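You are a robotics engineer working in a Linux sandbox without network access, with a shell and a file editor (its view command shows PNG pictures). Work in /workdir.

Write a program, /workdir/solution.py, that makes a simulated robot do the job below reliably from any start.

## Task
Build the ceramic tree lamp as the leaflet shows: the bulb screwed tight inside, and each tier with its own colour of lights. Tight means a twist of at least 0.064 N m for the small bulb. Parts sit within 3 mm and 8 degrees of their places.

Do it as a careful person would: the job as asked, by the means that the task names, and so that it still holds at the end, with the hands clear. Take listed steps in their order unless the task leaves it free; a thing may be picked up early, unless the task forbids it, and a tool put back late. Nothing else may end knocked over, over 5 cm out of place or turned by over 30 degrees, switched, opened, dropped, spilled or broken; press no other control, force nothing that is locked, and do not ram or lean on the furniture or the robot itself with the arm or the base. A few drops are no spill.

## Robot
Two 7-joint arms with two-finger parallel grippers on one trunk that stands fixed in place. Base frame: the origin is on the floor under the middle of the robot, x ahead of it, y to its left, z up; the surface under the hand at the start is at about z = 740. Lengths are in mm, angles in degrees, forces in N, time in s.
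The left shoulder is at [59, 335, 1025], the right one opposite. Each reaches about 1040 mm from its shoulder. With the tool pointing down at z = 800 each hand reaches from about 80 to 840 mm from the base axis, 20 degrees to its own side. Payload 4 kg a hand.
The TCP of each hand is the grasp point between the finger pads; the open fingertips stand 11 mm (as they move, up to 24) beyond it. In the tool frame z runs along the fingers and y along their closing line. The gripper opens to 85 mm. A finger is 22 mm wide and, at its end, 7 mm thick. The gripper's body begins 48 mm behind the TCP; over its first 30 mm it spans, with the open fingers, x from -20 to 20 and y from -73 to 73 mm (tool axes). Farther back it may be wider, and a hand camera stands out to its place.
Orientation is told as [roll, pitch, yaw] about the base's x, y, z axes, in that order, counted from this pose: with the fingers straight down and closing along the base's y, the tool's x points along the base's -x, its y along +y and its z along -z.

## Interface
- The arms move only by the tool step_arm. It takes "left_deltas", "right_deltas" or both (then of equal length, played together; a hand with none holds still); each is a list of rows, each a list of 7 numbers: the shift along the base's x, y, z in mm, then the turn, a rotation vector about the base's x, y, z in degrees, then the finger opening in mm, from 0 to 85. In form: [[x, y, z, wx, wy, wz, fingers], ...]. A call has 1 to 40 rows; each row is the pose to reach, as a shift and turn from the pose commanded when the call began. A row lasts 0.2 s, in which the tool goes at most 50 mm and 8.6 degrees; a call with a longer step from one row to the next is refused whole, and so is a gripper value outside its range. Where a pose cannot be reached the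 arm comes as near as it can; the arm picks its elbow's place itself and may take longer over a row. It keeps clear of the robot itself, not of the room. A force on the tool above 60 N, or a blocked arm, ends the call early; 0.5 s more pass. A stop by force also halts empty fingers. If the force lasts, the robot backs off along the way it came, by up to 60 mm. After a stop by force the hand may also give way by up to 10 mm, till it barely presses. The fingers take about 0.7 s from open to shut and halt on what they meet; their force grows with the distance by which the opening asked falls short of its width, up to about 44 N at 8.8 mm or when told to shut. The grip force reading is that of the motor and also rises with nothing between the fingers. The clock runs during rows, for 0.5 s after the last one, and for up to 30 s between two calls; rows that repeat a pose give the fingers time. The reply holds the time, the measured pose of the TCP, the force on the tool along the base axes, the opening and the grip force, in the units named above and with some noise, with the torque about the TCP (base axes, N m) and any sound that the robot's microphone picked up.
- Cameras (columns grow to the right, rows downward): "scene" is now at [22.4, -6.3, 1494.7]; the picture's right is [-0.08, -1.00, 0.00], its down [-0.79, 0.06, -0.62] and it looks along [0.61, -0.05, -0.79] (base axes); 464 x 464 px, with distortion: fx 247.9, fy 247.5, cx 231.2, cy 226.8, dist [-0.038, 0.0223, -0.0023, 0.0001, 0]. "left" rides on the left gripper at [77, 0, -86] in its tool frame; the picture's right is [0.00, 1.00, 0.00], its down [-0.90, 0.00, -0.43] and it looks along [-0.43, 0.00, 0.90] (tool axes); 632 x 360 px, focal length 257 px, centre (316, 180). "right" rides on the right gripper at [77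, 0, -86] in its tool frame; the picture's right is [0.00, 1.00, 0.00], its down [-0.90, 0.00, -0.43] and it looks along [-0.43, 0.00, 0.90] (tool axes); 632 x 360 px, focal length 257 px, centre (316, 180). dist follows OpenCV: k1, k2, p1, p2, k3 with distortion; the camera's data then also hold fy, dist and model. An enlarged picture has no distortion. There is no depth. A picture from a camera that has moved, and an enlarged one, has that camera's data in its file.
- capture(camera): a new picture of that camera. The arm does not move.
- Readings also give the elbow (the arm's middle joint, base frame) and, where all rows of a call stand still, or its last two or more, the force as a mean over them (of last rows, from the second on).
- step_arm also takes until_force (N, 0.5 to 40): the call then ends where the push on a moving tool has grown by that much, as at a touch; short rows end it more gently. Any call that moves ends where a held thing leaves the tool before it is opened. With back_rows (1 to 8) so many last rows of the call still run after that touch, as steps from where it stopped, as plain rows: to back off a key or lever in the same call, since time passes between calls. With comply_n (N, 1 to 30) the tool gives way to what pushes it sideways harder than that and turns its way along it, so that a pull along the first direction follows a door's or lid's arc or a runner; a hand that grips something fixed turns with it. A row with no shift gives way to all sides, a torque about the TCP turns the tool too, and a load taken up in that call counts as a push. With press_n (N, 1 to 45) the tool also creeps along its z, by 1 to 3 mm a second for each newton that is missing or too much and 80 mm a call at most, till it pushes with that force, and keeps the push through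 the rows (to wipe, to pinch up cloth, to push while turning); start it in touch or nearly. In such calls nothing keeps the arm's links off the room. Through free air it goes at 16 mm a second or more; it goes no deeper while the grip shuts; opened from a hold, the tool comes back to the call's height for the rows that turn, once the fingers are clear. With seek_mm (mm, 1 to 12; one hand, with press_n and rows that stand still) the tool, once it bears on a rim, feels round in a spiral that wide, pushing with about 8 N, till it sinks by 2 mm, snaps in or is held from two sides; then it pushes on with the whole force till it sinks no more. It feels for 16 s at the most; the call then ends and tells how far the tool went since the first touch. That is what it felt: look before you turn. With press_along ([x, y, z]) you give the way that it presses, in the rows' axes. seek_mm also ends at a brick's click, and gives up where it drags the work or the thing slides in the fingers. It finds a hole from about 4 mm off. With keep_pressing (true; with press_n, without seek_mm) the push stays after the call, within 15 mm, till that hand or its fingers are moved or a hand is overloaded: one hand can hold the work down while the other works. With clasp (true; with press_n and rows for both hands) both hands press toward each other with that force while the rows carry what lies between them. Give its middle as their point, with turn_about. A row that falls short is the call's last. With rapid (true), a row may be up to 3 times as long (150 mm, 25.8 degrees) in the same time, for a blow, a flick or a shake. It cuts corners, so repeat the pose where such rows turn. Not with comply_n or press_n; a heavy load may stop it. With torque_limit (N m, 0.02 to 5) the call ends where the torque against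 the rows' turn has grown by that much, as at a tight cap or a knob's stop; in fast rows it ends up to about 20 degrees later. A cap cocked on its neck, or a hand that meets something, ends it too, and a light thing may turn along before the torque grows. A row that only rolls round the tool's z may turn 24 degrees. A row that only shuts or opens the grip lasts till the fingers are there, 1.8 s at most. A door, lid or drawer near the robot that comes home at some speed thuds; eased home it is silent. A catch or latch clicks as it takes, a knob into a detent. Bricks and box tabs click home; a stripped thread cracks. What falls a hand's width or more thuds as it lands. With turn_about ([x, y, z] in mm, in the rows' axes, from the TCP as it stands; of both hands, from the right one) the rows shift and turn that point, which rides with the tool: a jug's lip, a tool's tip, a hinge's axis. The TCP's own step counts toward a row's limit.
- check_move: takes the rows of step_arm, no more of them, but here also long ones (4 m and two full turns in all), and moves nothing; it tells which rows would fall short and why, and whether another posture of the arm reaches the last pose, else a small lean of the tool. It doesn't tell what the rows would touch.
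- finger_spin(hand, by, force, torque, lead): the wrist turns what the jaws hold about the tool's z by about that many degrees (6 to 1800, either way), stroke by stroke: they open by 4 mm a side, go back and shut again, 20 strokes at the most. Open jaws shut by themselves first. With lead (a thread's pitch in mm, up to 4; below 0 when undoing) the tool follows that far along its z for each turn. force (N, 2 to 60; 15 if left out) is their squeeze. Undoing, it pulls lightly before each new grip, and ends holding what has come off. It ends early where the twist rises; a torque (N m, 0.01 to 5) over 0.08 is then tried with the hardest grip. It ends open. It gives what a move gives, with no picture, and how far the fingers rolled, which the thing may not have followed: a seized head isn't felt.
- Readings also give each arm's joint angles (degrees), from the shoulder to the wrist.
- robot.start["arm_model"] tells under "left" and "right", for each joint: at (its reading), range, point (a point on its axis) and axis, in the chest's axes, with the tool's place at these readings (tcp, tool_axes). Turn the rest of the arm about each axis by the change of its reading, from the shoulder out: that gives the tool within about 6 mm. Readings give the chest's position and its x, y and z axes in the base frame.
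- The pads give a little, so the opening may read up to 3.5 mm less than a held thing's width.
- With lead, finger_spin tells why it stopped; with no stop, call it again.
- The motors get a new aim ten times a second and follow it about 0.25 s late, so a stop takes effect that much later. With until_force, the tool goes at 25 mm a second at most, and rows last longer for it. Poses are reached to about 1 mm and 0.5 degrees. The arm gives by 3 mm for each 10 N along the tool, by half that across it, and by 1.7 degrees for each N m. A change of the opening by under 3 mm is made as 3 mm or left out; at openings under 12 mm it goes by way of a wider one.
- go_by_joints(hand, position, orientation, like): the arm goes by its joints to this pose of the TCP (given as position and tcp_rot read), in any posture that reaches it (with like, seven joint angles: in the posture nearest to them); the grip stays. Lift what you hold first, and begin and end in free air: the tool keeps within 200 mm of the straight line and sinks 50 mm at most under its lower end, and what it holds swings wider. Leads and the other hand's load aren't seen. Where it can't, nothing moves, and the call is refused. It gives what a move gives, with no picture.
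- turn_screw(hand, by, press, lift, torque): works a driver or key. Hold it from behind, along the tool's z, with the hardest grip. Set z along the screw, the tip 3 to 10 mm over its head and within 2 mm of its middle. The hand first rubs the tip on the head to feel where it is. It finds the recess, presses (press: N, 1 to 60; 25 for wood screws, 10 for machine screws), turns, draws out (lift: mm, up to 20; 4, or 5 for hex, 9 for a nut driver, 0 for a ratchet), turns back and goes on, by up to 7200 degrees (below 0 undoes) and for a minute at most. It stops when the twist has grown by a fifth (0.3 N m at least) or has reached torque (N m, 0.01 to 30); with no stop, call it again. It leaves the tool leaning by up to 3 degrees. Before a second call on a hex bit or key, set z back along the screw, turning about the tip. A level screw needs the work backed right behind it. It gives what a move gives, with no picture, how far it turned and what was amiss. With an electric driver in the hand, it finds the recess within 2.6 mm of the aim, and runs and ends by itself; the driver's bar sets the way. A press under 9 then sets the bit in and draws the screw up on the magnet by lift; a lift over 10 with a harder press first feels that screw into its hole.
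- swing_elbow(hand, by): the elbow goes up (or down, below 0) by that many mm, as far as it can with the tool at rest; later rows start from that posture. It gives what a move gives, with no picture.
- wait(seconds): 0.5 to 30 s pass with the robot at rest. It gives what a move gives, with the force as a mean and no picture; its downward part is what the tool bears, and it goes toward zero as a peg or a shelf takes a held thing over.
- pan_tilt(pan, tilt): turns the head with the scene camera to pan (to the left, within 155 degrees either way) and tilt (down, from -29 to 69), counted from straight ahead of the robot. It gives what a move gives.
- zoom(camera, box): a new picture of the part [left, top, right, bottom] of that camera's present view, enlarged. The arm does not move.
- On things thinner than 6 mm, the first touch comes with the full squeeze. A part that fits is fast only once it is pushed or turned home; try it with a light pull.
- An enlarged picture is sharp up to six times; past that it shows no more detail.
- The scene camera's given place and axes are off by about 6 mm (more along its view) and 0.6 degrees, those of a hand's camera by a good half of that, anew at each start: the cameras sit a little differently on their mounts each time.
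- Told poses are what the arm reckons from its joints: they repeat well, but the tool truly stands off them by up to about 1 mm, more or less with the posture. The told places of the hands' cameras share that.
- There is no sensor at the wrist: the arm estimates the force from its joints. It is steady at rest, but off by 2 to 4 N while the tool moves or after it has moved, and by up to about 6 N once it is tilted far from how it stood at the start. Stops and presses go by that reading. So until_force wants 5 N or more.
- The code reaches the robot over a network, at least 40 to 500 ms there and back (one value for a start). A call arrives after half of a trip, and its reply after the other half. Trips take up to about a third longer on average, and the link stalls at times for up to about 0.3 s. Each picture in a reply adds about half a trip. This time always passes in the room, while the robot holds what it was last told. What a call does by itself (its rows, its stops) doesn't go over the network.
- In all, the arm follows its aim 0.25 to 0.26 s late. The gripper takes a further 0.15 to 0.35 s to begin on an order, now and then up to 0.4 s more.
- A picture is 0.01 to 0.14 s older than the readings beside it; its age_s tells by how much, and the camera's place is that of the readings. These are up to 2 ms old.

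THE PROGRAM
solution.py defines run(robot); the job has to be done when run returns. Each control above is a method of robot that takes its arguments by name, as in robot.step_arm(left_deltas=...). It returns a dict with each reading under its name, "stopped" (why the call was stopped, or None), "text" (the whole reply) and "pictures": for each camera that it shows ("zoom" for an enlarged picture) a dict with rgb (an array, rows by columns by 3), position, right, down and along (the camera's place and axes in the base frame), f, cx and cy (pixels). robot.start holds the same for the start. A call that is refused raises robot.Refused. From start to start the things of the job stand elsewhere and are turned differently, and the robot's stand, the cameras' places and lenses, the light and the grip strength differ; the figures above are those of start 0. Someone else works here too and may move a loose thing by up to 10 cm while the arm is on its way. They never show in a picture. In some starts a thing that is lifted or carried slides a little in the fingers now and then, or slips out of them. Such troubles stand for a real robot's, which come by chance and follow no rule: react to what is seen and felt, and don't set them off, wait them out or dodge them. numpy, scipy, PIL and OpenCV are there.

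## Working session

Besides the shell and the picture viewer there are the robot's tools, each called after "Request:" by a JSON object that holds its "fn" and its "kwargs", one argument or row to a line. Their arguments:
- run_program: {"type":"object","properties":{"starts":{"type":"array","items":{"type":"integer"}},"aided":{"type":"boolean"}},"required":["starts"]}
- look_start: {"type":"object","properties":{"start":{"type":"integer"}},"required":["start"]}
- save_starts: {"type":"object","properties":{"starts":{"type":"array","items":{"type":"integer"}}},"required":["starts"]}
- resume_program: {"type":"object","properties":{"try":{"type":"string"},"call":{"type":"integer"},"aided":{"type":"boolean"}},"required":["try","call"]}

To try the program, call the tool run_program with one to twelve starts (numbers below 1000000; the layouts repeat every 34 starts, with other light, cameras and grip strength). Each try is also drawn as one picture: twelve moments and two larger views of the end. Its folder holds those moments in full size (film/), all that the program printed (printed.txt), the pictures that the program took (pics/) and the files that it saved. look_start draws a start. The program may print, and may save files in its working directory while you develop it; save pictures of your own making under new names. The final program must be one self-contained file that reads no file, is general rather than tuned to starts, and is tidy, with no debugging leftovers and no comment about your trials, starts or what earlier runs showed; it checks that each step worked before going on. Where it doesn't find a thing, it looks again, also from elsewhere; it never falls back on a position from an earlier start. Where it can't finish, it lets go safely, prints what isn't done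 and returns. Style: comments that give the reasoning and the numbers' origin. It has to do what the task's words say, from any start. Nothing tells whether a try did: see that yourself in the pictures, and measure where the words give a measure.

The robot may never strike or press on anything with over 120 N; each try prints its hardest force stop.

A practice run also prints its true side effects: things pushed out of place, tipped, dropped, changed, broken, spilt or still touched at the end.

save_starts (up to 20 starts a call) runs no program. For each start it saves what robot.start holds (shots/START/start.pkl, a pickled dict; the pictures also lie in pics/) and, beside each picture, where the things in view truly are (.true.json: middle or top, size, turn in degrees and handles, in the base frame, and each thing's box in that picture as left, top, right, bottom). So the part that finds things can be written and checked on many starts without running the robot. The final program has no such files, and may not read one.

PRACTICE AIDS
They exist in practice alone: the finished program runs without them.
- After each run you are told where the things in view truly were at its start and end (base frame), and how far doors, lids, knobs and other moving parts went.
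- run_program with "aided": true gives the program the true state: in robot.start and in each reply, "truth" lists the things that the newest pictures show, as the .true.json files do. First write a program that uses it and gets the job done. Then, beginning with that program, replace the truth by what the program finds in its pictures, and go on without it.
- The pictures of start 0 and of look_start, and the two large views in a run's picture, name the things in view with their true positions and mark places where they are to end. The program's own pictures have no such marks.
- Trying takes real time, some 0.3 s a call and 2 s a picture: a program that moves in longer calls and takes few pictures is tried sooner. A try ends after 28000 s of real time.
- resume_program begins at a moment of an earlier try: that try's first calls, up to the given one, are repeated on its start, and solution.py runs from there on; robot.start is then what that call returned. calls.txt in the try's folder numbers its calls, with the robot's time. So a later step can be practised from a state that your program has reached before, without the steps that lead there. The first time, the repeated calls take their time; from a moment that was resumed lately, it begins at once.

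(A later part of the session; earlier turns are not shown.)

```bash
cd /workdir/dev/src; cat e_find.py f_room.py
```

```text
# ---------------------------------------------------------------- finding things in a picture

def find_tray(view, near, half):
    """The tray by its twelve holes.  The wide hole for the bulb tells its ends apart."""
    def wide_hole(pose):
        hole, rim = (view.sample(view.pale, pose(TRAY_BULB_HOLE + circle(r))[None]).mean() for r in (4, 14))
        return 3 * max(0.0, 1 - hole / max(rim, 1)) * view.shows(pose(TRAY_BULB_HOLE))

    pose, holes = find_pattern(view, standing((*near[:2], TRAY_TOP)), half, 3.0, TRAY_HOLES, wide_hole)
    return pose if len(holes) >= 5 else None


def find_leaflet(view):
    """The leaflet's corners (foot left, foot right, top right, top left): it is the white
    patch with the most green drawn on it, and stands on the table, leaning back."""
    white, green = view.mask('white'), view.mask('green')
    outlines, _ = cv2.findContours(white, cv2.RETR_EXTERNAL, cv2.CHAIN_APPROX_NONE)
    outlines = [o for o in outlines if cv2.contourArea(o) > 0.02 * white.size]
    if not outlines:
        return None
    points = max(outlines, key=lambda o: green[cv2.drawContours(0 * white, [o], 0, 1, cv2.FILLED) > 0].sum())
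    points = np.c_[points[:, 0], np.ones(len(points))]
    sides = []
    for _ in range(4):              # the longest straight runs; other white things may touch it
        lines = np.cross(points[::10], np.roll(points, -120, 0)[::10])
        lines /= np.maximum(np.hypot(*lines[:, :2].T), 1e-9)[:, None]
        on = np.abs(lines @ points.T) < 2.5
        run = points[on[on.sum(1).argmax()], :2]
        du, dv, u, v = cv2.fitLine(run.astype(np.float32), cv2.DIST_HUBER, 0, 0.01, 0.01)[:, 0]
        line = np.array([dv, -du, du * v - dv * u])
        sides.append((line, run.mean(0)))
        points = points[np.abs(points @ line) > 8]
    (top, _), *rest, (foot, _) = sorted(sides, key=lambda side: side[1][1])
    left, right = (line for line, _ in sorted(rest, key=lambda side: side[1][0]))
    uv = np.cross([foot, foot, top, top], [left, right, right, left])
    uv = uv[:, :2] / uv[:, 2:]
    feet = view.at_height(uv[:2], TABLE)
    along = feet[1] - feet[0]
    up = np.cross(np.cross(*view.rays(uv[[0, 3]])), np.cross(*view.rays(uv[[1, 2]])))    # where the sides meet
    normal = np.cross(along, up)
    rays = view.rays(uv)
    corners = view.camera.p + rays * ((feet[0] - view.camera.p) @ normal / (rays @ normal))[:, None]
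    return corners if 200 < norm(along) < 500 and 100 < corners[2:, 2].mean() - TABLE < 450 else None


def read_colours(view, corners):
    """The colours of the lights for the large, medium and small tier.  The leaflet has a heading
    and three rows of four steps; steps 4, 6 and 8 show the new lights in their upper half."""
    def amount(colour, step):
        row, column = divmod(step - 1, 4)
        across, down = np.meshgrid(0.02 + 0.24 * (column + np.linspace(0.1, 0.98, 80)),
                                   0.105 + 0.29 * (row + np.linspace(0, 0.6, 50)))
        points = corners[3] + across[..., None] * (corners[2] - corners[3]) + down[..., None] * (corners[0] - corners[3])
        return int(view.sample(masks[colour], points).sum())

    masks = {colour: view.mask(colour) for colour in LIGHTS}
    return max(itertools.permutations(LIGHTS), key=lambda order: sum(map(amount, order, (4, 6, 8))))


def fit_on_level(view, mask, thing):
    """Fits a part's outline by sliding and turning it on its level.  Returns the part and the overlap."""
    pose, pivot = thing.pose, thing.middle
    turns = thing.kind == 'star' or pose.tilt > 20
    pieces = thing.shape.pieces[:3] if thing.kind in TIERS else thing.shape.pieces
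    if thing.kind in ('star', 'bulb', *LIGHTS) and pose.tilt < 20 and pose.p[2] > TABLE + 4:
        pieces = pieces[1:]                             # its stem or thread is in a hole

    def pose_of(x):
        R = about('z', x[2] if turns else 0)
        return Frame(pivot + (x[0], x[1], 0) + R @ (pose.p - pivot), R @ pose.R)

    pose, overlap = fit_outline(view, mask, pieces, pose_of, np.array([15.0, 15.0, 30.0][:3 if turns else 2]))
    return Thing(thing.kind, pose), overlap


def identify(view, mask, uv, kinds, tray):
    """Which of these kinds of part shows at a pixel, and how it rests on the table or the tray.
    Returns the part and how well its outline overlaps the mask."""
    def resting(kind, R, level):
        shape = SHAPES[kind]
        foot = level - (np.vstack(shape.pieces) @ R[2]).min()
        offset = R[:, 2] * shape.height * (0.6 if kind in ('star', *LIGHTS) else 0.4 if kind in TIERS else 0.5)
        return Thing(kind, Frame(view.at_height(uv, foot + offset[2]) - offset, R))

    def trial(kind, R):
        thing = resting(kind, R, TABLE)
        over_tray = resting(kind, R, TRAY_TOP - STEM * (thing.pose.tilt < 20))
        if kind in ('star', 'bulb', *LIGHTS) and np.all(np.abs(tray.inverse()(over_tray.middle)[:2]) < (185, 40)):
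            thing = over_tray
        return fit_on_level(view, mask, thing)

    upright = [trial(kind, about('z', tray.yaw * (kind == 'star'))) for kind in kinds if kind != 'bulb']
    thing, overlap = max(upright, key=lambda fit: fit[1], default=(None, 0.0))
    if overlap < 0.85:
        fallen = [trial(kind, about('z', way) @ SHAPES[kind].fallen) for kind in kinds
                  if SHAPES[kind].fallen is not None for way in range(0, 360, 60)]
        other, better = max(fallen, key=lambda fit: fit[1], default=(None, 0.0))
        if better > overlap + 0.08:
            return other, better
    return thing, overlap


def fit_tier(view, kind, near, within):
    """A level tier by the holes of its sockets."""
    pattern = SHAPES[kind].holes
    pose, holes = find_pattern(view, standing(near.p + pattern[0, 2] * UP), SHAPES[kind].radius + within, HOLE,
                               pattern, lambda pose: 1 - norm(pose.p - near.p) / within)
    if pose is None or norm(pose.p - near.p) > within:
        return None
    return standing(pose.p, near.yaw + wrap(pose.yaw - near.yaw, 90))


def fit_base(view, near, within):
    """The base by its dark socket."""
    top = find_hole(view, standing(near.p + 46 * UP), 10.0, within)
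    return None if top is None else turn_of_base(view, standing(top - 46 * UP, near.yaw))


def turn_of_base(view, near):
    """The base's pose with its turn set right, but for quarter turns, by the faint edges of its square boss."""
    top = near.p + 46 * UP
    along, out = np.meshgrid(np.linspace(-17, 17, 35), np.arange(18, 28, 0.4))
    side = np.stack([out, along, 0 * out], -1)

    def edges(yaw):
        levels = [view.sample(view.pale, standing(top, yaw + 90 * k)(side)) for k in range(4)]
        return sum(np.abs(np.median(level[2:] - level[:-2], axis=1)).max() for level in levels)

    yaws = np.arange(-45, 45)
    scores = np.array([edges(near.yaw + yaw) for yaw in yaws])
    peak = np.maximum(scores - (scores.max() + np.median(scores)) / 2, 0)
    return standing(near.p, near.yaw + np.angle(peak @ np.exp(4j * np.radians(yaws)), deg=True) / 4)


def fit_tip(view, near, within):
    """The tip by the hole in its white cap.  Eight lobes give its turn but for 45 degrees; the square
    recess underneath lies as the square in that hole does, which has green slivers along its sides."""
    top = find_hole(view, standing(near.p + 42 * UP), 4.0, within)
    if top is None:
        return None
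    ways = circle(1, count=96)

    def wave(image, middle, radii, count):
        ring = view.sample(image, middle + ways * radii[:, None, None]).mean(0)
        return np.angle(ring @ (ways[:, :2] @ (1, 1j)) ** count, deg=True) / count

    r, g, b = view.channels
    lobes = wave((view.mask('green') == 1).astype(np.float32), top - 39 * UP, np.linspace(22, 28, 13), 8)
    square = wave((g - r) / (g + r + 30), top - 0.5 * UP, np.linspace(2.8, 3.8, 6), 4)
    return standing(top - 42 * UP, square + wrap(lobes - square, 45))


def fit_exactly(view, thing, tray, within):
    """The pose of an upright base, tier or tip by its holes, or None.  The star, whose glossy outline is
    unsure, goes by the hole that it stands in, and the bulb by its edges.  Other parts keep their pose."""
    if thing.kind == 'bulb':
        ranges = [(-6, 6), (-2.1, 2.1), (0, 0), (0, 0), (0, 0), (-4, 4)]
        pose, fit = fit_by_edges(view, thing, about('z', bearing(thing.pose.R[:, 2])), ranges)
        return pose if fit > 0.4 else None
    if thing.kind == 'star' and thing.pose.tilt < 20 and norm((tray(TRAY_STAR_HOLE) - thing.pose.p)[:2]) < 10:
        return standing(tray(TRAY_STAR_HOLE) - STEM * UP, thing.pose.yaw)
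    if thing.kind in TIERS:
        return fit_tier(view, thing.kind, thing.pose, within)
    if thing.kind in ('base', 'tip') and thing.pose.tilt < 20:
        return (fit_base if thing.kind == 'base' else fit_tip)(view, thing.pose, within)
    return thing.pose


def shows_switch(view, side):
    """Whether the base has its black switch on this frame's x axis; None if that wall faces away."""
    def wall(angles):
        return side(np.array([[62 * heading(angle) + z * UP for angle in angles] for z in (8, 9, 10, 11)]))

    switch, beside = wall(range(-4, 4)), wall((-17, -15, -13, 11, 13, 15))
    if unit(view.camera.p - switch[0, 4]) @ side.R[:, 0] < 0.1 or not view.shows(beside).all():
        return None
    return bool(np.median(view.sample(view.pale, switch)) < 0.45 * np.median(view.sample(view.pale, beside)))


def nudged(thing, axes, x):
    """The part's pose, shifted along the axes by x[:3] and turned about them, at its grip, by x[3:]."""
    pivot, R = thing.pose(thing.shape.grip * UP), turned(axes @ x[3:])
    return Frame(pivot + axes @ x[:3] + R @ (thing.pose.p - pivot), R @ thing.pose.R)


def fit_by_holes(view, thing, axes, spread):
    """Nudges a tier or the tip, by about `spread`, onto its holes, which a picture gives to
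    about 0.25.  Returns the pose and how many holes were seen."""
    found = [(hole, find_hole(view, standing(thing.pose(hole)), thing.shape.bore, 8)) for hole in thing.shape.holes]
    found = [(hole, view.project(seen)) for hole, seen in found if seen is not None]

    def misses(x):
        pose = nudged(thing, axes, x)
        off = [(view.project(pose(hole)) - uv) / view.scale(pose(hole)) for hole, uv in found]
        return np.r_[np.ravel(off) / 0.25, x / spread]

    return nudged(thing, axes, least_squares(misses, np.zeros(6), loss='soft_l1').x), len(found)


def fit_by_edges(view, thing, axes, ranges):
    """Nudges a small part within the six ranges till its outline lies on the picture's edges: these parts
    mirror what is round them, so their colour is no exact guide.  Returns the pose and the fit, 0 to 1."""
    x = np.zeros(6)
    coarse = [np.arange(low, high + 0.01, step) for (low, high), step in zip(ranges, (0.3, 0.3, 0.3, 2, 2, 2))]
    fine = [np.linspace(-0.75, 0.75, 7) * (steps[1] - steps[0]) if len(steps) > 1 else [0] for steps in coarse]
    for steps in (coarse, fine):
        pose = nudged(thing, axes, x)
        points, normals = contour(view, Thing(thing.kind, pose).pieces, 0.7)
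        seen = view.shows(points)
        if seen.sum() < 20:
            return thing.pose, 0.0
        points, normals = pose.inverse()(points[seen]), normals[seen]
        shifts, turns = (x[i:i + 3] + np.array(list(itertools.product(*steps[i:i + 3]))) for i in (0, 3))
        fits = np.array([edge_strength(view, nudged(thing, axes, np.r_[0, 0, 0, turn])(points)
                                       + (shifts @ axes.T)[:, None], normals) for turn in turns])
        # Parts seldom turn in the fingers, so a turn has to fit plainly better.
        i, j = np.unravel_index((fits - 0.02 * np.abs(turns).sum(1, keepdims=True)).argmax(), fits.shape)
        x = np.r_[shifts[j], turns[i]]
    return nudged(thing, axes, x), float(fits[i, j])

# ---------------------------------------------------------------- keeping clear

SPARE = np.array([0] * 6 + [6] * 8)       # kept round each of the hand's boxes; only the fingers' ends are known exactly


def lowest(pose, opening, load=None):
    """The height of the lowest point of the hand with its load."""
    hand = ((hand_boxes(round(opening)) * pose.R[2]).min(1).sum(1) + pose.p[2] - SPARE).min()
    return min(hand, (pose * load.pose)(np.vstack(load.shape.pieces))[:, 2].min()) if load else hand


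def clearance(pose, opening, points, enough, load=None):
    """The least gap between the hand, with its load, and the points or the table; `enough` at the most."""
    boxes = hand_boxes(round(opening))
    gaps = [enough, lowest(pose, opening, load) - TABLE]
    x, y, z = local = pose.R.T @ points.T - (pose.p @ pose.R)[:, None]
    for group in (slice(0, 6), slice(6, 9), slice(9, None)):            # small groups have few points near them
        low, high = boxes[group, 0].min(0) - enough - 6, boxes[group, 1].max(0) + enough + 6
        near = local[:, (z > low[2]) & (z < high[2]) & (x > low[0]) & (x < high[0]) & (abs(y) < high[1])].T[:, None]
        if len(near):
            outside = np.maximum(np.maximum(boxes[group, 0] - near, near - boxes[group, 1]), 0)
            gaps.append((np.sqrt((outside ** 2).sum(2).min(0)) - SPARE[group]).min())
    if load:
        held = pose * load.pose
        x, y, z = held.R.T @ points.T - (held.p @ held.R)[:, None]
        beside, beyond = np.sqrt(x * x + y * y) - load.shape.radius, np.maximum(-z, z - load.shape.height)
        gaps.append(math.sqrt((np.maximum(beside, 0) ** 2 + np.maximum(beyond, 0) ** 2).min()))
    return min(gaps)


def forearm_gap(arm, pose, points):
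    """The gap between the forearm, 55 in radius with its joints, and the points."""
    wrist = pose.p - HAND_LENGTH * pose.R[:, 2]
    forearm = arm.elbow_for(wrist) - wrist
    near = points[points[:, 2] > min(wrist[2], wrist[2] + forearm[2]) - 80] - wrist
    along = np.clip(near @ forearm / (forearm @ forearm), 0, 1)
    return np.linalg.norm(near - along[:, None] * forearm, axis=1).min(initial=200) - 55


def is_free(arm, pose, points, gap, slack=0.0):
    """Whether the arm reaches the pose and keeps this gap there, with its fingers and load as they are."""
    return (arm.slack(pose) >= slack and clearance(pose, arm.grip, points, gap, arm.load) >= gap
            and forearm_gap(arm, pose, points) >= 10)


def route(arm, goal, points):
    """A free way to the goal: up, across and down.  It is as low and straight as can be, so that a
    thing that slips out has not far to fall; else it bends, or passes things more closely."""
    start = arm.aim
    slack = min(-2, arm.slack(start), arm.slack(goal)) - 3

    def at_level(pose, z):
        return pose.shifted(UP * max(0, z - pose.p[2]))

    def is_open(a, b, gap):
        if norm((a.p - b.p)[:2]) + norm(a.R - b.R) < 1e-6:      # straight up or down, as tight as the end is
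            gap = clearance(min(a, b, key=lambda pose: pose.p[2]), arm.grip, points, gap + 2, arm.load) - 2
        return all(is_free(arm, pose, points, gap, slack) for pose in arm.between(a, b, 3))

    # A loose part, 60 high at the most, may have been moved into the way unseen.
    level = max(min(start.p[2], goal.p[2]),
                *(pose.p[2] + TABLE + 66 - lowest(pose, arm.grip, arm.load) for pose in (start, goal)))
    direct = arm.between(start, goal)
    turn, lean = turn_and_lean(direct[(len(direct) - 1) // 2])
    middle = (start.p + goal.p) / 2
    bends = [(0, None)] + [(0.6 * abs(far), tool_pose(middle - far * heading(arm.outward(middle)), turn, np.clip(lean, -10, 25)))
                           for far in (70, -70, 150, -150, 240)]
    bends += [(100, end.shifted(80 * heading(way))) for end in (start, goal) for way in range(0, 360, 45)]
    ways = [(rise + cost + 30 * (12 - gap), level + rise, bend, gap)
            for rise in range(0, 360, 16) for cost, bend in bends for gap in (12, 7)]
    for _, z, bend, gap in sorted(ways, key=lambda way: way[0]):
        stops = [start, *(at_level(pose, z) for pose in (start, bend, goal) if pose), goal]
        legs = [(a, b) for a, b in itertools.pairwise(stops) if norm(a.p - b.p) + norm(a.R - b.R) > 1e-6]
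        if all(is_free(arm, stop, points, gap, slack) for stop in stops[1:-1]) and all(is_open(*leg, gap) for leg in legs):
            return [pose for a, b in legs for pose in (*arm.between(a, b), b)][:-1]
    raise NoWay(f'the {arm.side} arm has no free way')
```

```bash
cd /workdir/dev/src; cat g_bench.py h_plan.py
```

```text
# ---------------------------------------------------------------- the bench: what is where

class Bench:
    """The robot at its table, and what it knows of the things there."""

    def __init__(self, robot):
        self.link = Link(robot)
        self.arms = [Arm(self.link, side) for side in ('left', 'right')]
        self.busy = None                    # the arm that is out over the table
        self.head_fix, self.head_white = Frame(), white_of(robot.start['pictures']['scene']['rgb'])
        self.centre = None                  # rough middle of the parts
        self.tray = self.leaflet = None
        self.backdrop = np.zeros((0, 3))    # points of the leaflet and of what stands behind it
        self.loose, self.tree = [], []

    def obstacles(self, *without):
        return np.vstack([self.backdrop] + [t.skin for t in (self.tray, *self.loose, *self.tree) if t not in without])

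    # ---- moving

    def parking(self, arm):
        """Beside the table and out of the head's sight."""
        way = bearing(self.centre) + 50 * arm.sign
        return tool_pose(arm.shoulder + 300 * heading(way) + 55 * UP, way)

    def park(self):
        arm, self.busy = self.busy, None
        if arm:
            try:
                arm.follow(route(arm, self.parking(arm), self.obstacles()))
            except Trouble:
                self.busy = arm
                raise

    def travel(self, arm, goal):
        """Only one arm is over the table at a time, so they never meet."""
        if self.busy is not arm:
            self.park()
            self.busy = arm
        arm.follow(route(arm, goal, self.obstacles()))
        arm.raise_elbow()

    # ---- the head's view

    def overview(self):
        """One large picture of the table, put together from nine enlarged ones, 330 wide each."""
        self.park()
        whole = View(self.link.call('capture', camera='scene')['pictures']['scene'])
        middle, side = whole.project(self.centre + 50 * UP), int(330 * whole.scale(self.centre))
        tiles = []
        for offset in itertools.product((0, -1, 1), repeat=2):
            corner = np.round(middle + (np.array(offset) - 0.5) * side).astype(int)
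            box = [int(v) for v in (*(corner - 2), *(corner + side + 2))]
            tiles.append(self.link.call('zoom', camera='scene', box=box)['pictures']['zoom'])
        first, width = tiles[0], len(tiles[0]['rgb'])
        margin = int(0.9 * width)
        blank = np.zeros((width + 2 * margin, width + 2 * margin, 3), np.uint8)
        large = View(dict(first, rgb=blank, cx=first['cx'] + margin, cy=first['cy'] + margin),
                     self.head_fix, self.head_white)
        for tile in map(View, tiles[::-1]):
            ratio = large.f / tile.f
            cv2.warpAffine(tile.rgb, np.c_[ratio * np.eye(2), large.middle - ratio * tile.middle],
                           tuple(large.size), large.rgb, borderMode=cv2.BORDER_TRANSPARENT)
        return large

    def head_look(self, points):
        """A picture by the head, enlarged to these points."""
        self.park()
        uv = View(self.link.call('capture', camera='scene')['pictures']['scene'], self.head_fix).project(points)
        box = [int(v) for v in (*(uv.min(0) - 8), *(uv.max(0) + 8))]
        return View(self.link.call('zoom', camera='scene', box=box)['pictures']['zoom'], self.head_fix, self.head_white)

    def look_round(self):
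        view = self.overview()
        self.survey(view)
        rec('over', None, view, self, self.loose + self.tree, len(self.loose))  #D

    def get_ready(self):
        """Clears the arms out of the way, finds the table by the green parts, and surveys it."""
        view = View(self.link.robot.start['pictures']['scene'], white=self.head_white)
        r, g, b = view.channels
        green = view.at_height(np.argwhere((g > 1.45 * r) & (g > 1.15 * b) & (g > 25))[:, ::-1], TABLE + 25)
        green = green[np.hypot(*green[:, :2].T) < 1000]         # what is farther is out of reach
        if len(green) < 30:
            raise Trouble('no green parts are in sight')
        self.centre = green.mean(0)
        for arm in self.arms:
            arm.unwind()
            arm.go(self.parking(arm))
        self.link.call('pan_tilt', pan=bearing(self.centre),
                       tilt=math.degrees(math.atan2(view.camera.p[2] - TABLE - 60, norm(self.centre[:2]))))
        view = self.overview()
        self.take_in_fixtures(view)
        self.survey(view)
        arm = min(self.arms, key=lambda arm: norm(arm.shoulder - self.centre))
        self.calibrate(arm)
        self.calibrate_head(view)
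        self.take_in_fixtures(view)
        self.loose = []
        self.survey(view)
        feet = np.vstack([self.leaflet[:2], *self.tray.pieces, *(thing.pose.p for thing in self.loose)])
        self.table = ConvexHull(feet[:, :2]).equations

    def take_in_fixtures(self, view):
        tray, self.leaflet = find_tray(view, self.centre, 450), find_leaflet(view)
        if tray is None or self.leaflet is None:
            raise Trouble('the tray or the leaflet is not in sight')
        self.tray = Thing('tray', tray)
        self.wood = view.tint(plane_grid(tray, 36, 3)) / view.white      # a colour card for the hands' cameras
        self.colours = read_colours(view, self.leaflet)
        left, right = self.leaflet[:2]
        rear = standing((left + right) / 2, bearing(right - left))
        sheet = np.vstack([self.leaflet, self.leaflet + 10 * rear.R[:, 1]])
        # Jars stand behind the leaflet's line, partly hidden: that whole end of the table is kept clear of.
        self.backdrop = np.vstack([skin_of([sheet], 12), rear(skin_of([block(-380, 380, 50, 200, 0, 130)], 20))])

    def calibrate_head(self, view):
        """The head's camera may be 20 off at the table; the tray, as the hand measured it, sets it right."""
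        rough = find_tray(view, self.centre, 450)
        holes = [(find_hole(view, standing(rough(hole)), 3.0, 5), self.tray.pose(hole)) for hole in TRAY_HOLES]
        seen, true = np.array([pair for pair in holes if pair[0] is not None]).transpose(1, 0, 2)
        uv = view.project(seen)

        def misses(x):
            view.camera = view.told * Frame(x[:3], turned(x[3:]))
            return np.r_[(view.project(true) - uv).ravel() / 0.4, x / (5, 5, 8, 0.6, 0.6, 0.6)]

        x = least_squares(misses, np.zeros(6)).x
        self.head_fix = Frame(x[:3], turned(x[3:]))
        view.camera = view.told * self.head_fix

    def mask_for(self, view, colour, thing=None):
        """The colour's mask, unknown where the leaflet, other known parts of that
        colour, or parts in front of the thing may be what the picture shows."""
        mask = view.mask(colour)
        if colour == 'green':           # glints and the white sockets belong to the green parts
            closed = cv2.morphologyEx(np.uint8(mask == 1), cv2.MORPH_CLOSE, np.ones((5, 5), np.uint8))
            mask[(filled(closed) > 0) & (mask == 0)] = 1
        view.paint(mask, [self.leaflet], UNKNOWN, wider=0.01 * view.f)
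        for other in (*self.loose, *self.tree):
            if other is thing or (other.middle - view.camera.p) @ view.camera.R[:, 2] < 40:
                continue
            alike = other.shape.colour == colour or (colour == 'white' and other.shape.colour == 'green')
            if alike or (thing and norm(other.middle - view.camera.p) < norm(thing.middle - view.camera.p)):
                cover = np.zeros_like(mask)
                view.paint(cover, other.pieces, 1, wider=3 * alike * view.scale(other.middle))
                mask[(cover > 0) & (alike | (mask == 0))] = UNKNOWN
        return mask

    def is_gone(self, view, thing):
        """Whether the picture plainly shows that the thing is not where it was."""
        outline = np.zeros_like(view.hidden)
        view.paint(outline, thing.pieces, 1)
        if not outline.any() or view.shows(thing.skin).mean() < 0.6:
            return False
        seen = self.mask_for(view, thing.shape.colour, thing)[outline > 0]
        return np.mean(seen == 0) > 0.45

    def survey(self, view):
        """Brings the list of loose parts up to date with a picture.  Parts that are not where they
        were are struck off, and patches of colour that no known part explains are looked into."""
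        self.loose = [thing for thing in self.loose if not self.is_gone(view, thing)]
        fresh = []
        for colour in ('green', 'white', *LIGHTS):
            kinds = [kind for kind in STOCK if SHAPES[kind].colour == colour and self.due(kind)]
            mask, found = self.mask_for(view, colour), []
            for blob in blobs(np.uint8(mask == 1), 20) if kinds else ():
                middle = view.at_height(blob.mean(0), TABLE + 20)
                area = len(blob) / view.scale(middle) ** 2
                x, y, _ = self.tray.pose.inverse()(middle)
                if {'green': 700, 'white': 350}.get(colour, 70) < area < 25000 and abs(x) < 450 and -200 < y < 380:
                    fitting = [kind for kind in kinds if 0.3 < area / (SHAPES[kind].radius * SHAPES[kind].height) < 7]
                    alone = np.where(mask == UNKNOWN, mask, 0)
                    alone[blob[:, 1], blob[:, 0]] = 1
                    thing, overlap = identify(view, alone, blob.mean(0), fitting, self.tray.pose)
                    if overlap > (0.4 if overlap and thing.kind == 'star' else 0.55) and view.shows(thing.skin).mean() > 0.7:
                        found.append((overlap, thing))
            for overlap, thing in sorted(found, key=lambda fit: -fit[0]):
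                thing.pose = fit_exactly(view, thing, self.tray.pose, 15) or thing.pose
                same = [other for other in self.loose if other.kind == thing.kind]
                if len(same) >= self.due(thing.kind):
                    # One too many: it has been moved here from a place out of view.
                    unseen = [other for other in same if other not in fresh and not view.shows(other.middle)]
                    if not unseen or overlap < 0.75:
                        continue
                    self.loose.remove(min(unseen, key=lambda other: norm(other.middle - thing.middle)))
                self.loose.append(thing)
                fresh.append(thing)

    def due(self, kind):
        """How many parts of this kind must lie about."""
        return STOCK[kind] - sum(t.kind == kind for t in (*self.tree, *(arm.load for arm in self.arms if arm.load)))

    # ---- the hands' cameras

    def calibrate(self, arm):
        """Finds where the hand's camera truly sits, by looking at the tray's holes from several sides."""
        target = self.tray.pose.p
        out, points = arm.outward(target), self.obstacles()
        sightings = []
        for distance, turn, lean in CALIBRATION_VIEWS:
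            turn = wrap(self.tray.pose.yaw + 90 - out) if turn is None else turn
            poses = (arm.pose_to_see(target, distance + back, out + turn * share, lean)
                     for share in (1, 0.8, 0.6) for back in (0, 30, 60))
            pose = next((pose for pose in poses if is_free(arm, pose, points, 25)), None)
            if pose is None:
                continue
            self.travel(arm, pose)
            arm.rest()
            if arm.white is None:
                view = arm.look()
                self.tray.pose = find_tray(view, target, 220) or self.tray.pose
                arm.white = view.tint(plane_grid(self.tray.pose, 36, 3)) / self.wood
            view = arm.look(self.tray.pose(TRAY_HOLES * 1.15))
            for number, hole in enumerate(self.tray.pose(TRAY_HOLES)):
                found = find_hole(view, standing(hole), 3.0, 12)
                if found is not None:
                    sightings.append((view, number, view.project(found)))
        if len({view for view, _, _ in sightings}) < 3:
            raise Trouble(f'the {arm.side} camera could not be calibrated')
        first = self.tray.pose

        def misses(x):
            fix, tray = Frame(x[:3], turned(x[3:6])), standing(first.p + x[6:9], first.yaw + x[9])
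            for view, _, _ in sightings:
                view.camera = view.told * fix
            off = [(view.project(tray(TRAY_HOLES[k])) - uv) / view.scale(tray.p) for view, k, uv in sightings]
            return np.r_[np.ravel(off) / 0.5, x[:6] / (3, 3, 5, 0.4, 0.4, 0.4), (tray.p[2] - TRAY_TOP) / 0.4]

        x = least_squares(misses, np.zeros(10), loss='soft_l1').x
        arm.fix, self.tray.pose = Frame(x[:3], turned(x[3:6])), standing(first.p + x[6:9], first.yaw + x[9])
        print('calibration', arm.side, x.round(2), self.tray.pose.p.round(2), len(sightings), np.std(misses(x)[:-7]) * 0.5)  #D


# Distance from the tray, turn from the arm's outward way, and lean: a wide spread of all three.
# The first view has the whole tray across the picture.
CALIBRATION_VIEWS = ((290, None, 15), (200, -110, 0), (190, -45, 25), (160, 0, -5), (200, 0, 40), (190, 45, 25), (200, 110, 0))

# ---------------------------------------------------------------- choosing grips and views

Plan = collections.namedtuple('Plan', 'cost arm thing grasp width spread')
# Where a part is to go: any of the poses, coming straight down by `rise`.  A part with a stem or a thread
# enters a dark hole, the mouth: (its height above the seated part's foot, its radius).
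Seat = collections.namedtuple('Seat', 'poses rise mouth', defaults=(26.0, None))
LEANS = (0, 8, -8, 16, -16, 24, -24, 32, -32, 40, 48, 56)
SPREADS = (16.0, 8.0)               # the fingers come down this much wider than the part, if there is room
RELEASE = 9.0                       # and let go by opening this much


def upright_at(places, yaw=0.0, sides=24):
    return [standing(place, yaw + 360 * side / sides) for place in places for side in range(sides)]


def grasps(thing, lean):
    """The hand's poses that hold the part with this lean, each with the width held and a cost for
    being shallower than the best.  A lying bulb can also be taken by its ends, out of a tight place."""
    pose, shape = thing.pose, thing.shape
    if pose.tilt < 20:
        ways = [(pose.yaw + 360 * side / shape.sides, shape.grip, shape.width, 0) for side in range(shape.sides)]
    else:
        along = bearing(pose.R[:, 2])
        ways = [(along + turn, shape.grip, shape.width, 0) for turn in (0, 180)]
        if thing.kind == 'bulb':
            ways += [(along + turn, shape.height / 2, shape.height, 3) for turn in (90, 270)]
    for (turn, height, width, cost), depth in itertools.product(ways, shape.depths):
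        hand = tool_pose(pose(height * UP), turn, lean)
        yield hand.shifted(hand.R[:, 2] * (depth - fingertips(width))), width, cost + (shape.depths[0] - depth) / 3


def strain(arm, poses, opening, points, leeway=0.0):
    """0 where the arm has ample reach and room in all these poses, more where either gets short, and
    infinite past the limits.  Those are drawn tight for plans, and have some leeway for what is found there."""
    slack = min(arm.slack(pose) for pose in poses)
    if slack < 1 - 5 * leeway:
        return math.inf
    gap = math.inf
    for pose in poses:
        gap = min(gap, clearance(pose, opening, points, 6), forearm_gap(arm, pose, points) - 15)
        if gap < 1.5 - 1.4 * leeway:
            return math.inf
    return max(0, 12 - slack) / 6 + (6 - gap) / 2


def in_sight(eye, targets, points):
    """Whether none of the points lies on the lines of sight to the targets, but for their last 12."""
    for target in np.atleast_2d(targets):
        way = unit(eye - target)
        along = points @ way - target @ way
        between = (along > 12) & (along < norm(eye - target))
        if (np.linalg.norm(points[between] - target - along[between, None] * way, axis=1) < 5).any():
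            return False
    return True


def placing_cost(arm, kind, place, width, goal, rise, points, leeway=0.0):
    """The cost of setting a part down at the goal with the hand at `place`."""
    lean = turn_and_lean(place)[1]
    if abs(place.R[2, 1]) > 0.09 or abs(lean) > 85:
        return math.inf
    poses = [place, place.shifted(UP * rise), place.shifted(-STANDOFF * place.R[:, 2])]
    cost = strain(arm, poses, width + RELEASE, points, leeway) + abs(lean) / 16
    if cost < math.inf and kind in LIGHTS:
        cost += 2 * (not in_sight(arm.camera(poses[1]).p, goal.p + STEM * UP, points))
        cost += arm.slack(poses[1].shifted(35 * UP)) < 0                # it can't come in over the tree
    return cost + 2 * (kind in ('star', *LIGHTS) and 12 < lean < 50)     # the part would hide its own stem


def plan_move(arms, fee, thing, seat, points, limit=math.inf, known=None):
    """The cheapest way under the limit, or None, for one hand to take the part and set it into the
    seat.  fee(arm, grasp) is an added cost; `known` keeps the costs of placing between calls."""
    best, around = Plan(limit, *[None] * 5), np.vstack([points, thing.skin])
    known = {} if known is None else known
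    for lean, arm in itertools.product(LEANS, arms):
        for grasp, width, cost in grasps(thing, lean):
            cost += fee(arm, grasp) + abs(lean) / 16 + abs(wrap(turn_and_lean(grasp)[0] - arm.outward(grasp.p))) / 300
            if cost >= best.cost:
                continue
            back = -STANDOFF * grasp.R[:, 2]
            poses = [grasp, grasp.shifted(back / 2), grasp.shifted(back), grasp.shifted(30 * UP)]
            for rank, spread in enumerate(SPREADS):
                tight = 1.5 * rank + strain(arm, poses, width + spread, points)
                if tight < 2.5:
                    break
            cost += tight
            if cost >= best.cost or clearance(grasp, width + 5, around, 1) < 1:
                continue
            hand = thing.pose.inverse() * grasp
            for goal in seat.poses:
                place = goal * hand
                key = (arm.side, *np.round(place.p), *np.round(place.R[:, 0], 1))
                if key not in known:
                    known[key] = placing_cost(arm, thing.kind, place, width, goal, seat.rise, points)
                if cost + known[key] < best.cost:
                    best = Plan(cost + known[key], arm, thing, grasp, width, spread)
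    return best if best.arm else None


def vantages(arm, targets, points, distance):
    """Poses from which the hand's camera sees the targets from above, the best first."""
    middle = np.mean(targets, axis=0)
    turn = turn_and_lean(arm.aim)[0]
    options = []
    for swing, lean, far, high in itertools.product(range(-150, 180, 30), (8, 22, 36), (1, 1.3, 1.7), (0.3, 0.55)):
        R = tool_pose(middle, turn + swing, lean).R
        pose = Frame(middle - R @ CAMERA(far * distance * unit(np.array([0, -high, 1.0]))), R)
        steep = angle_between(arm.camera(pose).p - middle, UP)
        options.append((abs(swing) / 90 + 4 * far + max(0, steep - 15) / 8 + norm(pose.p - arm.aim.p) / 300, pose))
    for _, pose in sorted(options, key=lambda option: option[0]):
        if is_free(arm, pose, points, 16):
            camera = arm.camera(pose)
            seen = camera.inverse()(targets)
            if np.all(np.abs(seen[:, :2] / seen[:, 2:]) < (1.15, 0.66)) and in_sight(camera.p, targets, points):
                yield pose


def peeps(arm, targets, points):
    """Poses near the present one, and turned alike, from which the camera sees the targets past the load."""
    axes = about('z', turn_and_lean(arm.aim)[0])
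    fingers = skin_of(box_corners(hand_boxes(round(arm.opening))[:8]), 4)
    screen = np.vstack([arm.load.pose(arm.load.shape.skin), fingers])
    for shift in sorted(itertools.product((0, -20, 20, -40, 40), (0, -35, 35, -55, 55), (0, 20, 40)), key=norm)[1:]:
        pose = arm.aim.shifted(axes @ shift)
        seen = arm.camera(pose).inverse()(targets)
        if (np.all(np.abs(seen[:, :2] / seen[:, 2:]) < (1.1, 0.62)) and is_free(arm, pose, points, 12, -4)
                and in_sight(arm.camera(pose).p, targets, np.vstack([points, pose(screen)]))):
            yield pose
```

```bash
cd /workdir/dev/src; cat i_hands.py j_put.py
```

```text
# ---------------------------------------------------------------- taking parts

class Taker(Bench):
    def __init__(self, robot):
        super().__init__(robot)
        self.failures = []                  # (arm, grasp) of each grip that did not work out

    def fee(self, arm, grasp):
        """Changing arms and calibrating a camera take time; a grip that failed is likely to fail again."""
        alike = sum(arm is other and norm(grasp.p - failed.p) < 15 and norm(grasp.R - failed.R) < 0.7
                    for other, failed in self.failures)
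        return 0.7 * (arm is not self.busy) + 1.5 * (arm.white is None) + 2 * alike

    def look_at(self, arm, targets, frame=None, distance=170.0, skip=0):
        """Goes where the targets are in view and takes a picture that shows the points `frame`."""
        if arm.white is None:
            self.calibrate(arm)
        for pose in itertools.islice(vantages(arm, targets, self.obstacles(), distance), 3 * skip, 3 * skip + 4):
            try:
                self.travel(arm, pose)
            except NoWay:
                continue
            arm.rest()
            return arm.look(targets if frame is None else frame)
        raise NoWay(f'the {arm.side} hand finds no place to look from')

    def refit(self, view, thing):
        """Corrects a loose part's pose by a picture.  Tells whether the part was seen well enough."""
        fitted, overlap = fit_on_level(view, self.mask_for(view, thing.shape.colour, thing), thing)
        seen = overlap > (0.4 if thing.kind == 'star' else 0.55) and view.shows(thing.middle)
        exact = fit_exactly(view, fitted if seen else thing, self.tray.pose, 10)
        self.last_refit = (overlap, exact is not None)  #D
        if seen or (exact and thing.shape.holes is not None):
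            thing.pose = exact or fitted.pose
            return True
        return False

    def measure(self, arm, thing):
        """Looks round from where the hand is, then closely at the part."""
        arm.rest()
        view = arm.look()
        self.survey(view)
        rec('wide', arm, view, self, self.loose)  #D
        if thing not in self.loose:
            raise Trouble(f'the {thing} is no longer where it was')
        for other in self.loose:
            if other.kind in LIGHTS and norm(other.middle - thing.middle) < 120:
                self.refit(view, other)
        view = arm.look(thing.surroundings)
        before = thing.pose  #D
        if not self.refit(view, thing):
            rec('unseen', arm, view, self, [thing], self.last_refit)  #D
            raise Trouble(f'the {thing} does not show well')
        rec('close', arm, view, self, [thing], self.last_refit, thing.pose.p - before.p, wrap(thing.pose.yaw - before.yaw))  #D

    def take(self, plan):
        """Goes to the part, measures it, takes it and lifts it."""
        arm, thing = plan.arm, plan.thing
        hand = thing.pose.inverse() * plan.grasp
        say('take', thing, arm.side, plan.cost, np.array(turn_and_lean(plan.grasp)), plan.grasp.p, plan.width, plan.spread)  #D
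        if arm.white is None:
            self.calibrate(arm)
        self.failures.append((arm, plan.grasp))
        arm.grip = min(85.0, plan.width + plan.spread)
        self.travel(arm, plan.grasp.shifted(-STANDOFF * plan.grasp.R[:, 2]))
        self.measure(arm, thing)
        grasp = thing.pose * hand
        back = -grasp.R[:, 2]
        if norm(grasp.p - plan.grasp.p) > 12 or norm(grasp.R - plan.grasp.R) > 0.3 or strain(
                arm, [grasp, grasp.shifted(20 * back)], arm.grip, self.obstacles(thing), leeway=1) == math.inf:
            raise NoWay(f'the grip on the {thing} has to be chosen anew')
        arm.follow(arm.line(grasp.shifted(0.8 * STANDOFF * back), 10))
        if arm.step(arm.line(grasp.shifted(8 * back), 5) + [grasp.shifted(k * back) for k in (5, 2.5, 0)], until_force=10):
            say(txt(self))  #D
            arm.back_off()
            raise Trouble(f'the fingers met something on their way to the {thing}')
        arm.fingers(0.0)
        if abs(arm.opening - plan.width) > 4:
            say(txt(self))  #D
            arm.fingers(min(85.0, plan.width + plan.spread))
            arm.back_off()
            raise Trouble(f'the fingers did not close on the {thing}')
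        self.failures.pop()
        self.loose.remove(thing)
        if thing.kind == 'star':            # the pads turn its faces to lie on them
            thing.pose = Frame(thing.pose.p, about('z', wrap(arm.pose.yaw - thing.pose.yaw, 180) * (thing.pose.tilt < 20))
                               @ thing.pose.R)
        arm.load = Thing(thing.kind, arm.pose.inverse() * thing.pose)
        self.check_load(arm, carried=False)
        arm.follow(arm.line(arm.aim.shifted(30 * UP), 8))

    def check_load(self, arm, carried, also=()):
        """Measures how the part sits in the fingers, in a picture that also shows the points given.
        One picture can't tell a shift ahead from a slide downward: a part that still stands on
        the table can only be off ahead, and one that has been carried may have slid."""
        arm.rest()
        if arm.opening < arm.load.shape.width - 9:
            raise Trouble(f'the {arm.load} has slipped out')
        held, axes = arm.held, about('z', turn_and_lean(arm.pose)[0])
        view = arm.look(np.vstack([held.surroundings, *also]))
        if held.shape.holes is not None:
            spread = (0.3, 0.3, 1.5, 0.3, 2, 0.5) if carried else (1.5, 2, 0.1, 0.3, 0.5, 2)
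            pose, fit = fit_by_holes(view, held, axes, np.array(spread))
        else:
            shifts = [(0, 0), (-1.2, 1.2), (-12, 1.5)] if carried else [(-2.4, 2.4), (-2.1, 2.1), (0, 0)]
            pose, fit = fit_by_edges(view, held, axes, shifts + [(0, 0), (-12 * carried, 12 * carried), (0, 0)])
        rec('hover' if carried else 'gripped', arm, view, self, [Thing(held.kind, pose)], fit, axes.T @ (pose.p - held.pose.p), axes.T @ Rotation.from_matrix(pose.R @ held.pose.R.T).as_rotvec(degrees=True), arm.opening)  #D
        if fit > 0.45:
            arm.load.pose = arm.pose.inverse() * pose
        return view


# ---------------------------------------------------------------- setting parts down

class Setter(Taker):
    def choose_goal(self, arm, seat):
        """The seat's pose that suits the grip best."""
        points, hand = self.obstacles(), arm.load.pose.inverse()
        costs = [placing_cost(arm, arm.load.kind, goal * hand, arm.opening, goal, seat.rise, points, leeway=1)
                 + abs(wrap((goal * hand).yaw - arm.aim.yaw)) / 300 for goal in seat.poses]
        if min(costs, default=math.inf) == math.inf:
            raise NoWay(f'the {arm.load} does not reach its place in this grip')
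        return seat.poses[np.argmin(costs)]

    def aim(self, arm, seat):
        """Brings the load over the seat and measures both there.  Returns the load's goal."""
        def hover():
            return (goal * arm.load.pose.inverse()).shifted(seat.rise * UP)

        goal = self.choose_goal(arm, seat)
        say('put', arm.load, goal.p, np.array(turn_and_lean(hover())))  #D
        self.travel(arm, hover())
        if seat.mouth is None:
            self.check_load(arm, carried=True)
        else:
            height, radius = seat.mouth
            mouth = standing(goal.p + height * UP)
            around = mouth(circle(2 * radius + 8))
            view = self.check_load(arm, carried=True, also=[around])
            view.paint(view.hidden, arm.held.pieces, 1)
            found = find_hole(view, mouth, radius, 6)
            rec('mouth', arm, view, self, [], None if found is None else found - mouth.p)  #D
            if found is None:               # the load or a finger may hide it
                found = self.peep(arm, mouth, radius, around)
                self.travel(arm, hover())
                self.check_load(arm, carried=True)
            goal = goal.shifted(found - mouth.p)
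        arm.follow(arm.line(hover(), 4))
        return goal

    def peep(self, arm, mouth, radius, around):
        """Looks for the mouth from a little aside.  If no such view can be had, the last measurement stands."""
        poses = list(itertools.islice(peeps(arm, mouth(circle(1.3 * radius, count=8)), self.obstacles()), 0, 5, 4))
        for pose in poses:
            self.travel(arm, pose)
            arm.rest()
            view = arm.look(around)
            found = find_hole(view, mouth, radius, 8)
            rec('mouth2', arm, view, self, [], None if found is None else found - mouth.p)  #D
            if found is not None:
                return found
        if poses:
            raise Trouble(f'the hole for the {arm.load} is not where it was')
        return mouth.p

    def feel_home(self, arm, place):
        """Lowers the load till it bears.  Where it stops short, it is tried again a little to each side."""
        start = 14.0
        for offset in np.vstack([np.zeros(3), circle(1.7, count=6)[[0, 3, 1, 4, 2, 5]], circle(3.4, count=10)]):
            spot = place.shifted(offset)
            arm.follow(arm.line(spot.shifted(start * UP), 5))
            stopped = arm.step(arm.line(spot.shifted(-6 * UP), 1.0), until_force=6)
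            high = arm.pose.p[2] - place.p[2]
            say('  feel', offset, stopped and stopped[:30], high, arm.read('ft_force'), arm.opening)  #D
            if arm.opening < arm.load.shape.width - 9:
                raise Trouble(f'the {arm.load} has slipped out')
            if high < -4:
                raise Trouble(f'nothing bears the {arm.load} in its place')
            if high < 3:
                return
            start = high + 3
            arm.follow([spot.shifted(start * UP)])
        raise Trouble(f'the {arm.load} does not go home')

    def stir_home(self, arm, place):
        """Sets a light into a tier.  That tips under less force than the arm can feel, so the stem
        is stirred round just inside the rim, to find the hole, and stops 1 short of its seat."""
        arm.follow(arm.line(place.shifted((STEM + 4) * UP), 4))
        rim = place.shifted((STEM - 2.5) * UP)
        arm.follow(arm.line(rim, 2) + [rim.shifted(offset) for offset in circle(1.3, count=6)] + [rim])
        stopped = arm.step(arm.line(place.shifted(UP), 1.5), until_force=7)
        arm.rest(); rec('deep', arm, arm.look(arm.held.surroundings), self, [arm.held], stopped, arm.pose.p - place.p, arm.read('ft_force'))  #D
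        if arm.pose.p[2] - place.p[2] > 7:
            raise Trouble(f'the {arm.load} does not go home')

    def let_go(self, arm):
        """Opens the fingers and draws them back.  Returns the part that was held."""
        thing = arm.held
        arm.fingers(min(85.0, arm.opening + RELEASE))
        arm.load = None
        return thing

    def spots_aside(self, thing):
        """Places where a part can wait: bare table, the roomiest first, or the tray's free holes for a
        part with a stem.  Between the parts there is surely table."""
        points = self.obstacles(thing, self.tray)
        if thing.kind in ('star', *LIGHTS):
            spots = self.tray.pose(np.vstack([TRAY_HOLES, TRAY_STAR_HOLE]))
            least, apart = thing.shape.radius + 8, 40
        else:
            points = np.vstack([points, self.tray.skin])
            spots = plane_grid(standing(self.tray.pose((0, 120, TABLE - TRAY_TOP))), 400, 12).reshape(-1, 3)
            spots = spots[np.all(spots[:, :2] @ self.table[:, :2].T + self.table[:, 2] < -15, axis=1)]
            least, apart = max(thing.shape.radius, thing.shape.height / 2) + 12, 60
        room = KDTree(points[points[:, 2] < TABLE + 80, :2]).query(spots[:, :2])[0]
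        far = np.min([np.linalg.norm(spots - arm.shoulder, axis=1) for arm in self.arms], axis=0)
        chosen = []
        for i in np.argsort(0.15 * np.abs(far - 560) - np.minimum(room, 90)):
            if room[i] > least and all(norm(spots[i] - spot) > apart for spot in chosen):
                chosen.append(spots[i])
        return chosen[:6]

    def seat_aside(self, thing, spot):
        """The seat at such a place.  The bulb lies on its side there; all else stands."""
        if thing.kind in ('star', *LIGHTS):
            return Seat(upright_at([spot - STEM * UP], self.tray.pose.yaw), mouth=(STEM, 3.0))
        if thing.kind != 'bulb':
            return Seat(upright_at([spot]))
        pose = thing.pose
        lying = about('z', -bearing(pose.R[:, 2])) @ pose.R if abs(pose.tilt - 90) < 20 else thing.shape.fallen
        centred = Frame(thing.shape.radius * UP - lying[:, 2] * thing.shape.height / 2, lying)
        return Seat([frame * centred for frame in upright_at([spot])])

    def set_aside(self, arm, seat):
        goal = self.aim(arm, seat)
        self.feel_home(arm, goal * arm.load.pose.inverse())
        self.loose.append(Thing(self.let_go(arm).kind, goal))
        arm.back_off()

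    def plan_stopover(self, thing, seat, limit):
        """Where no one grip suits both the part and its seat, it is set down on the way and taken anew.
        Returns the plan for the first move and its seat, if either move costs less than the limit."""
        points, known = self.obstacles(thing), {}
        for spot in self.spots_aside(thing):
            aside, costs = self.seat_aside(thing, spot), []
            for pose in aside.poses[:24 // thing.shape.sides if aside.poses[0].tilt < 20 else 24]:
                onward = plan_move(self.arms, self.fee, Thing(thing.kind, pose), seat, points,
                                   min(limit, min(costs, default=math.inf) + 1.5), known)
                costs.append(onward.cost if onward else math.inf)
            good = [pose for pose, cost in zip(aside.poses, itertools.cycle(costs)) if cost < min(costs) + 1.5]
            aside = aside._replace(poses=good)
            plan = plan_move(self.arms, self.fee, thing, aside, points, limit) if good else None
            if plan:
                return plan, aside
        return None

    def fetch(self, kind, seat):
        """Takes a part of this kind in a grip that suits the seat.  Returns the arm."""
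        for _ in range(3):
            things, best = [thing for thing in self.loose if thing.kind == kind], None
            if not things:
                raise Trouble(f'no {Thing(kind, None)} is in sight')
            for thing in sorted(things, key=lambda thing: norm(thing.middle - seat.poses[0].p)):
                best = plan_move(self.arms, self.fee, thing, seat, self.obstacles(thing),
                                 best.cost if best else math.inf) or best
            # Turning a part upright costs about 7 at best.  A stopover has to be plainly better.
            limit = best.cost - 2.5 if best else math.inf
            ways = (self.plan_stopover(thing, seat, limit) for thing in things if limit > 4 + 5 * (thing.pose.tilt > 20))
            stopover = next(filter(None, ways), None)
            if stopover:
                say('stopover; direct', best and best.cost)  #D
                self.take(stopover[0])
                self.set_aside(stopover[0].arm, stopover[1])
            elif best:
                self.take(best)
                return best.arm
            else:
                break
        raise Trouble(f'no hand can bring the {Thing(kind, None)} to its place')
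```

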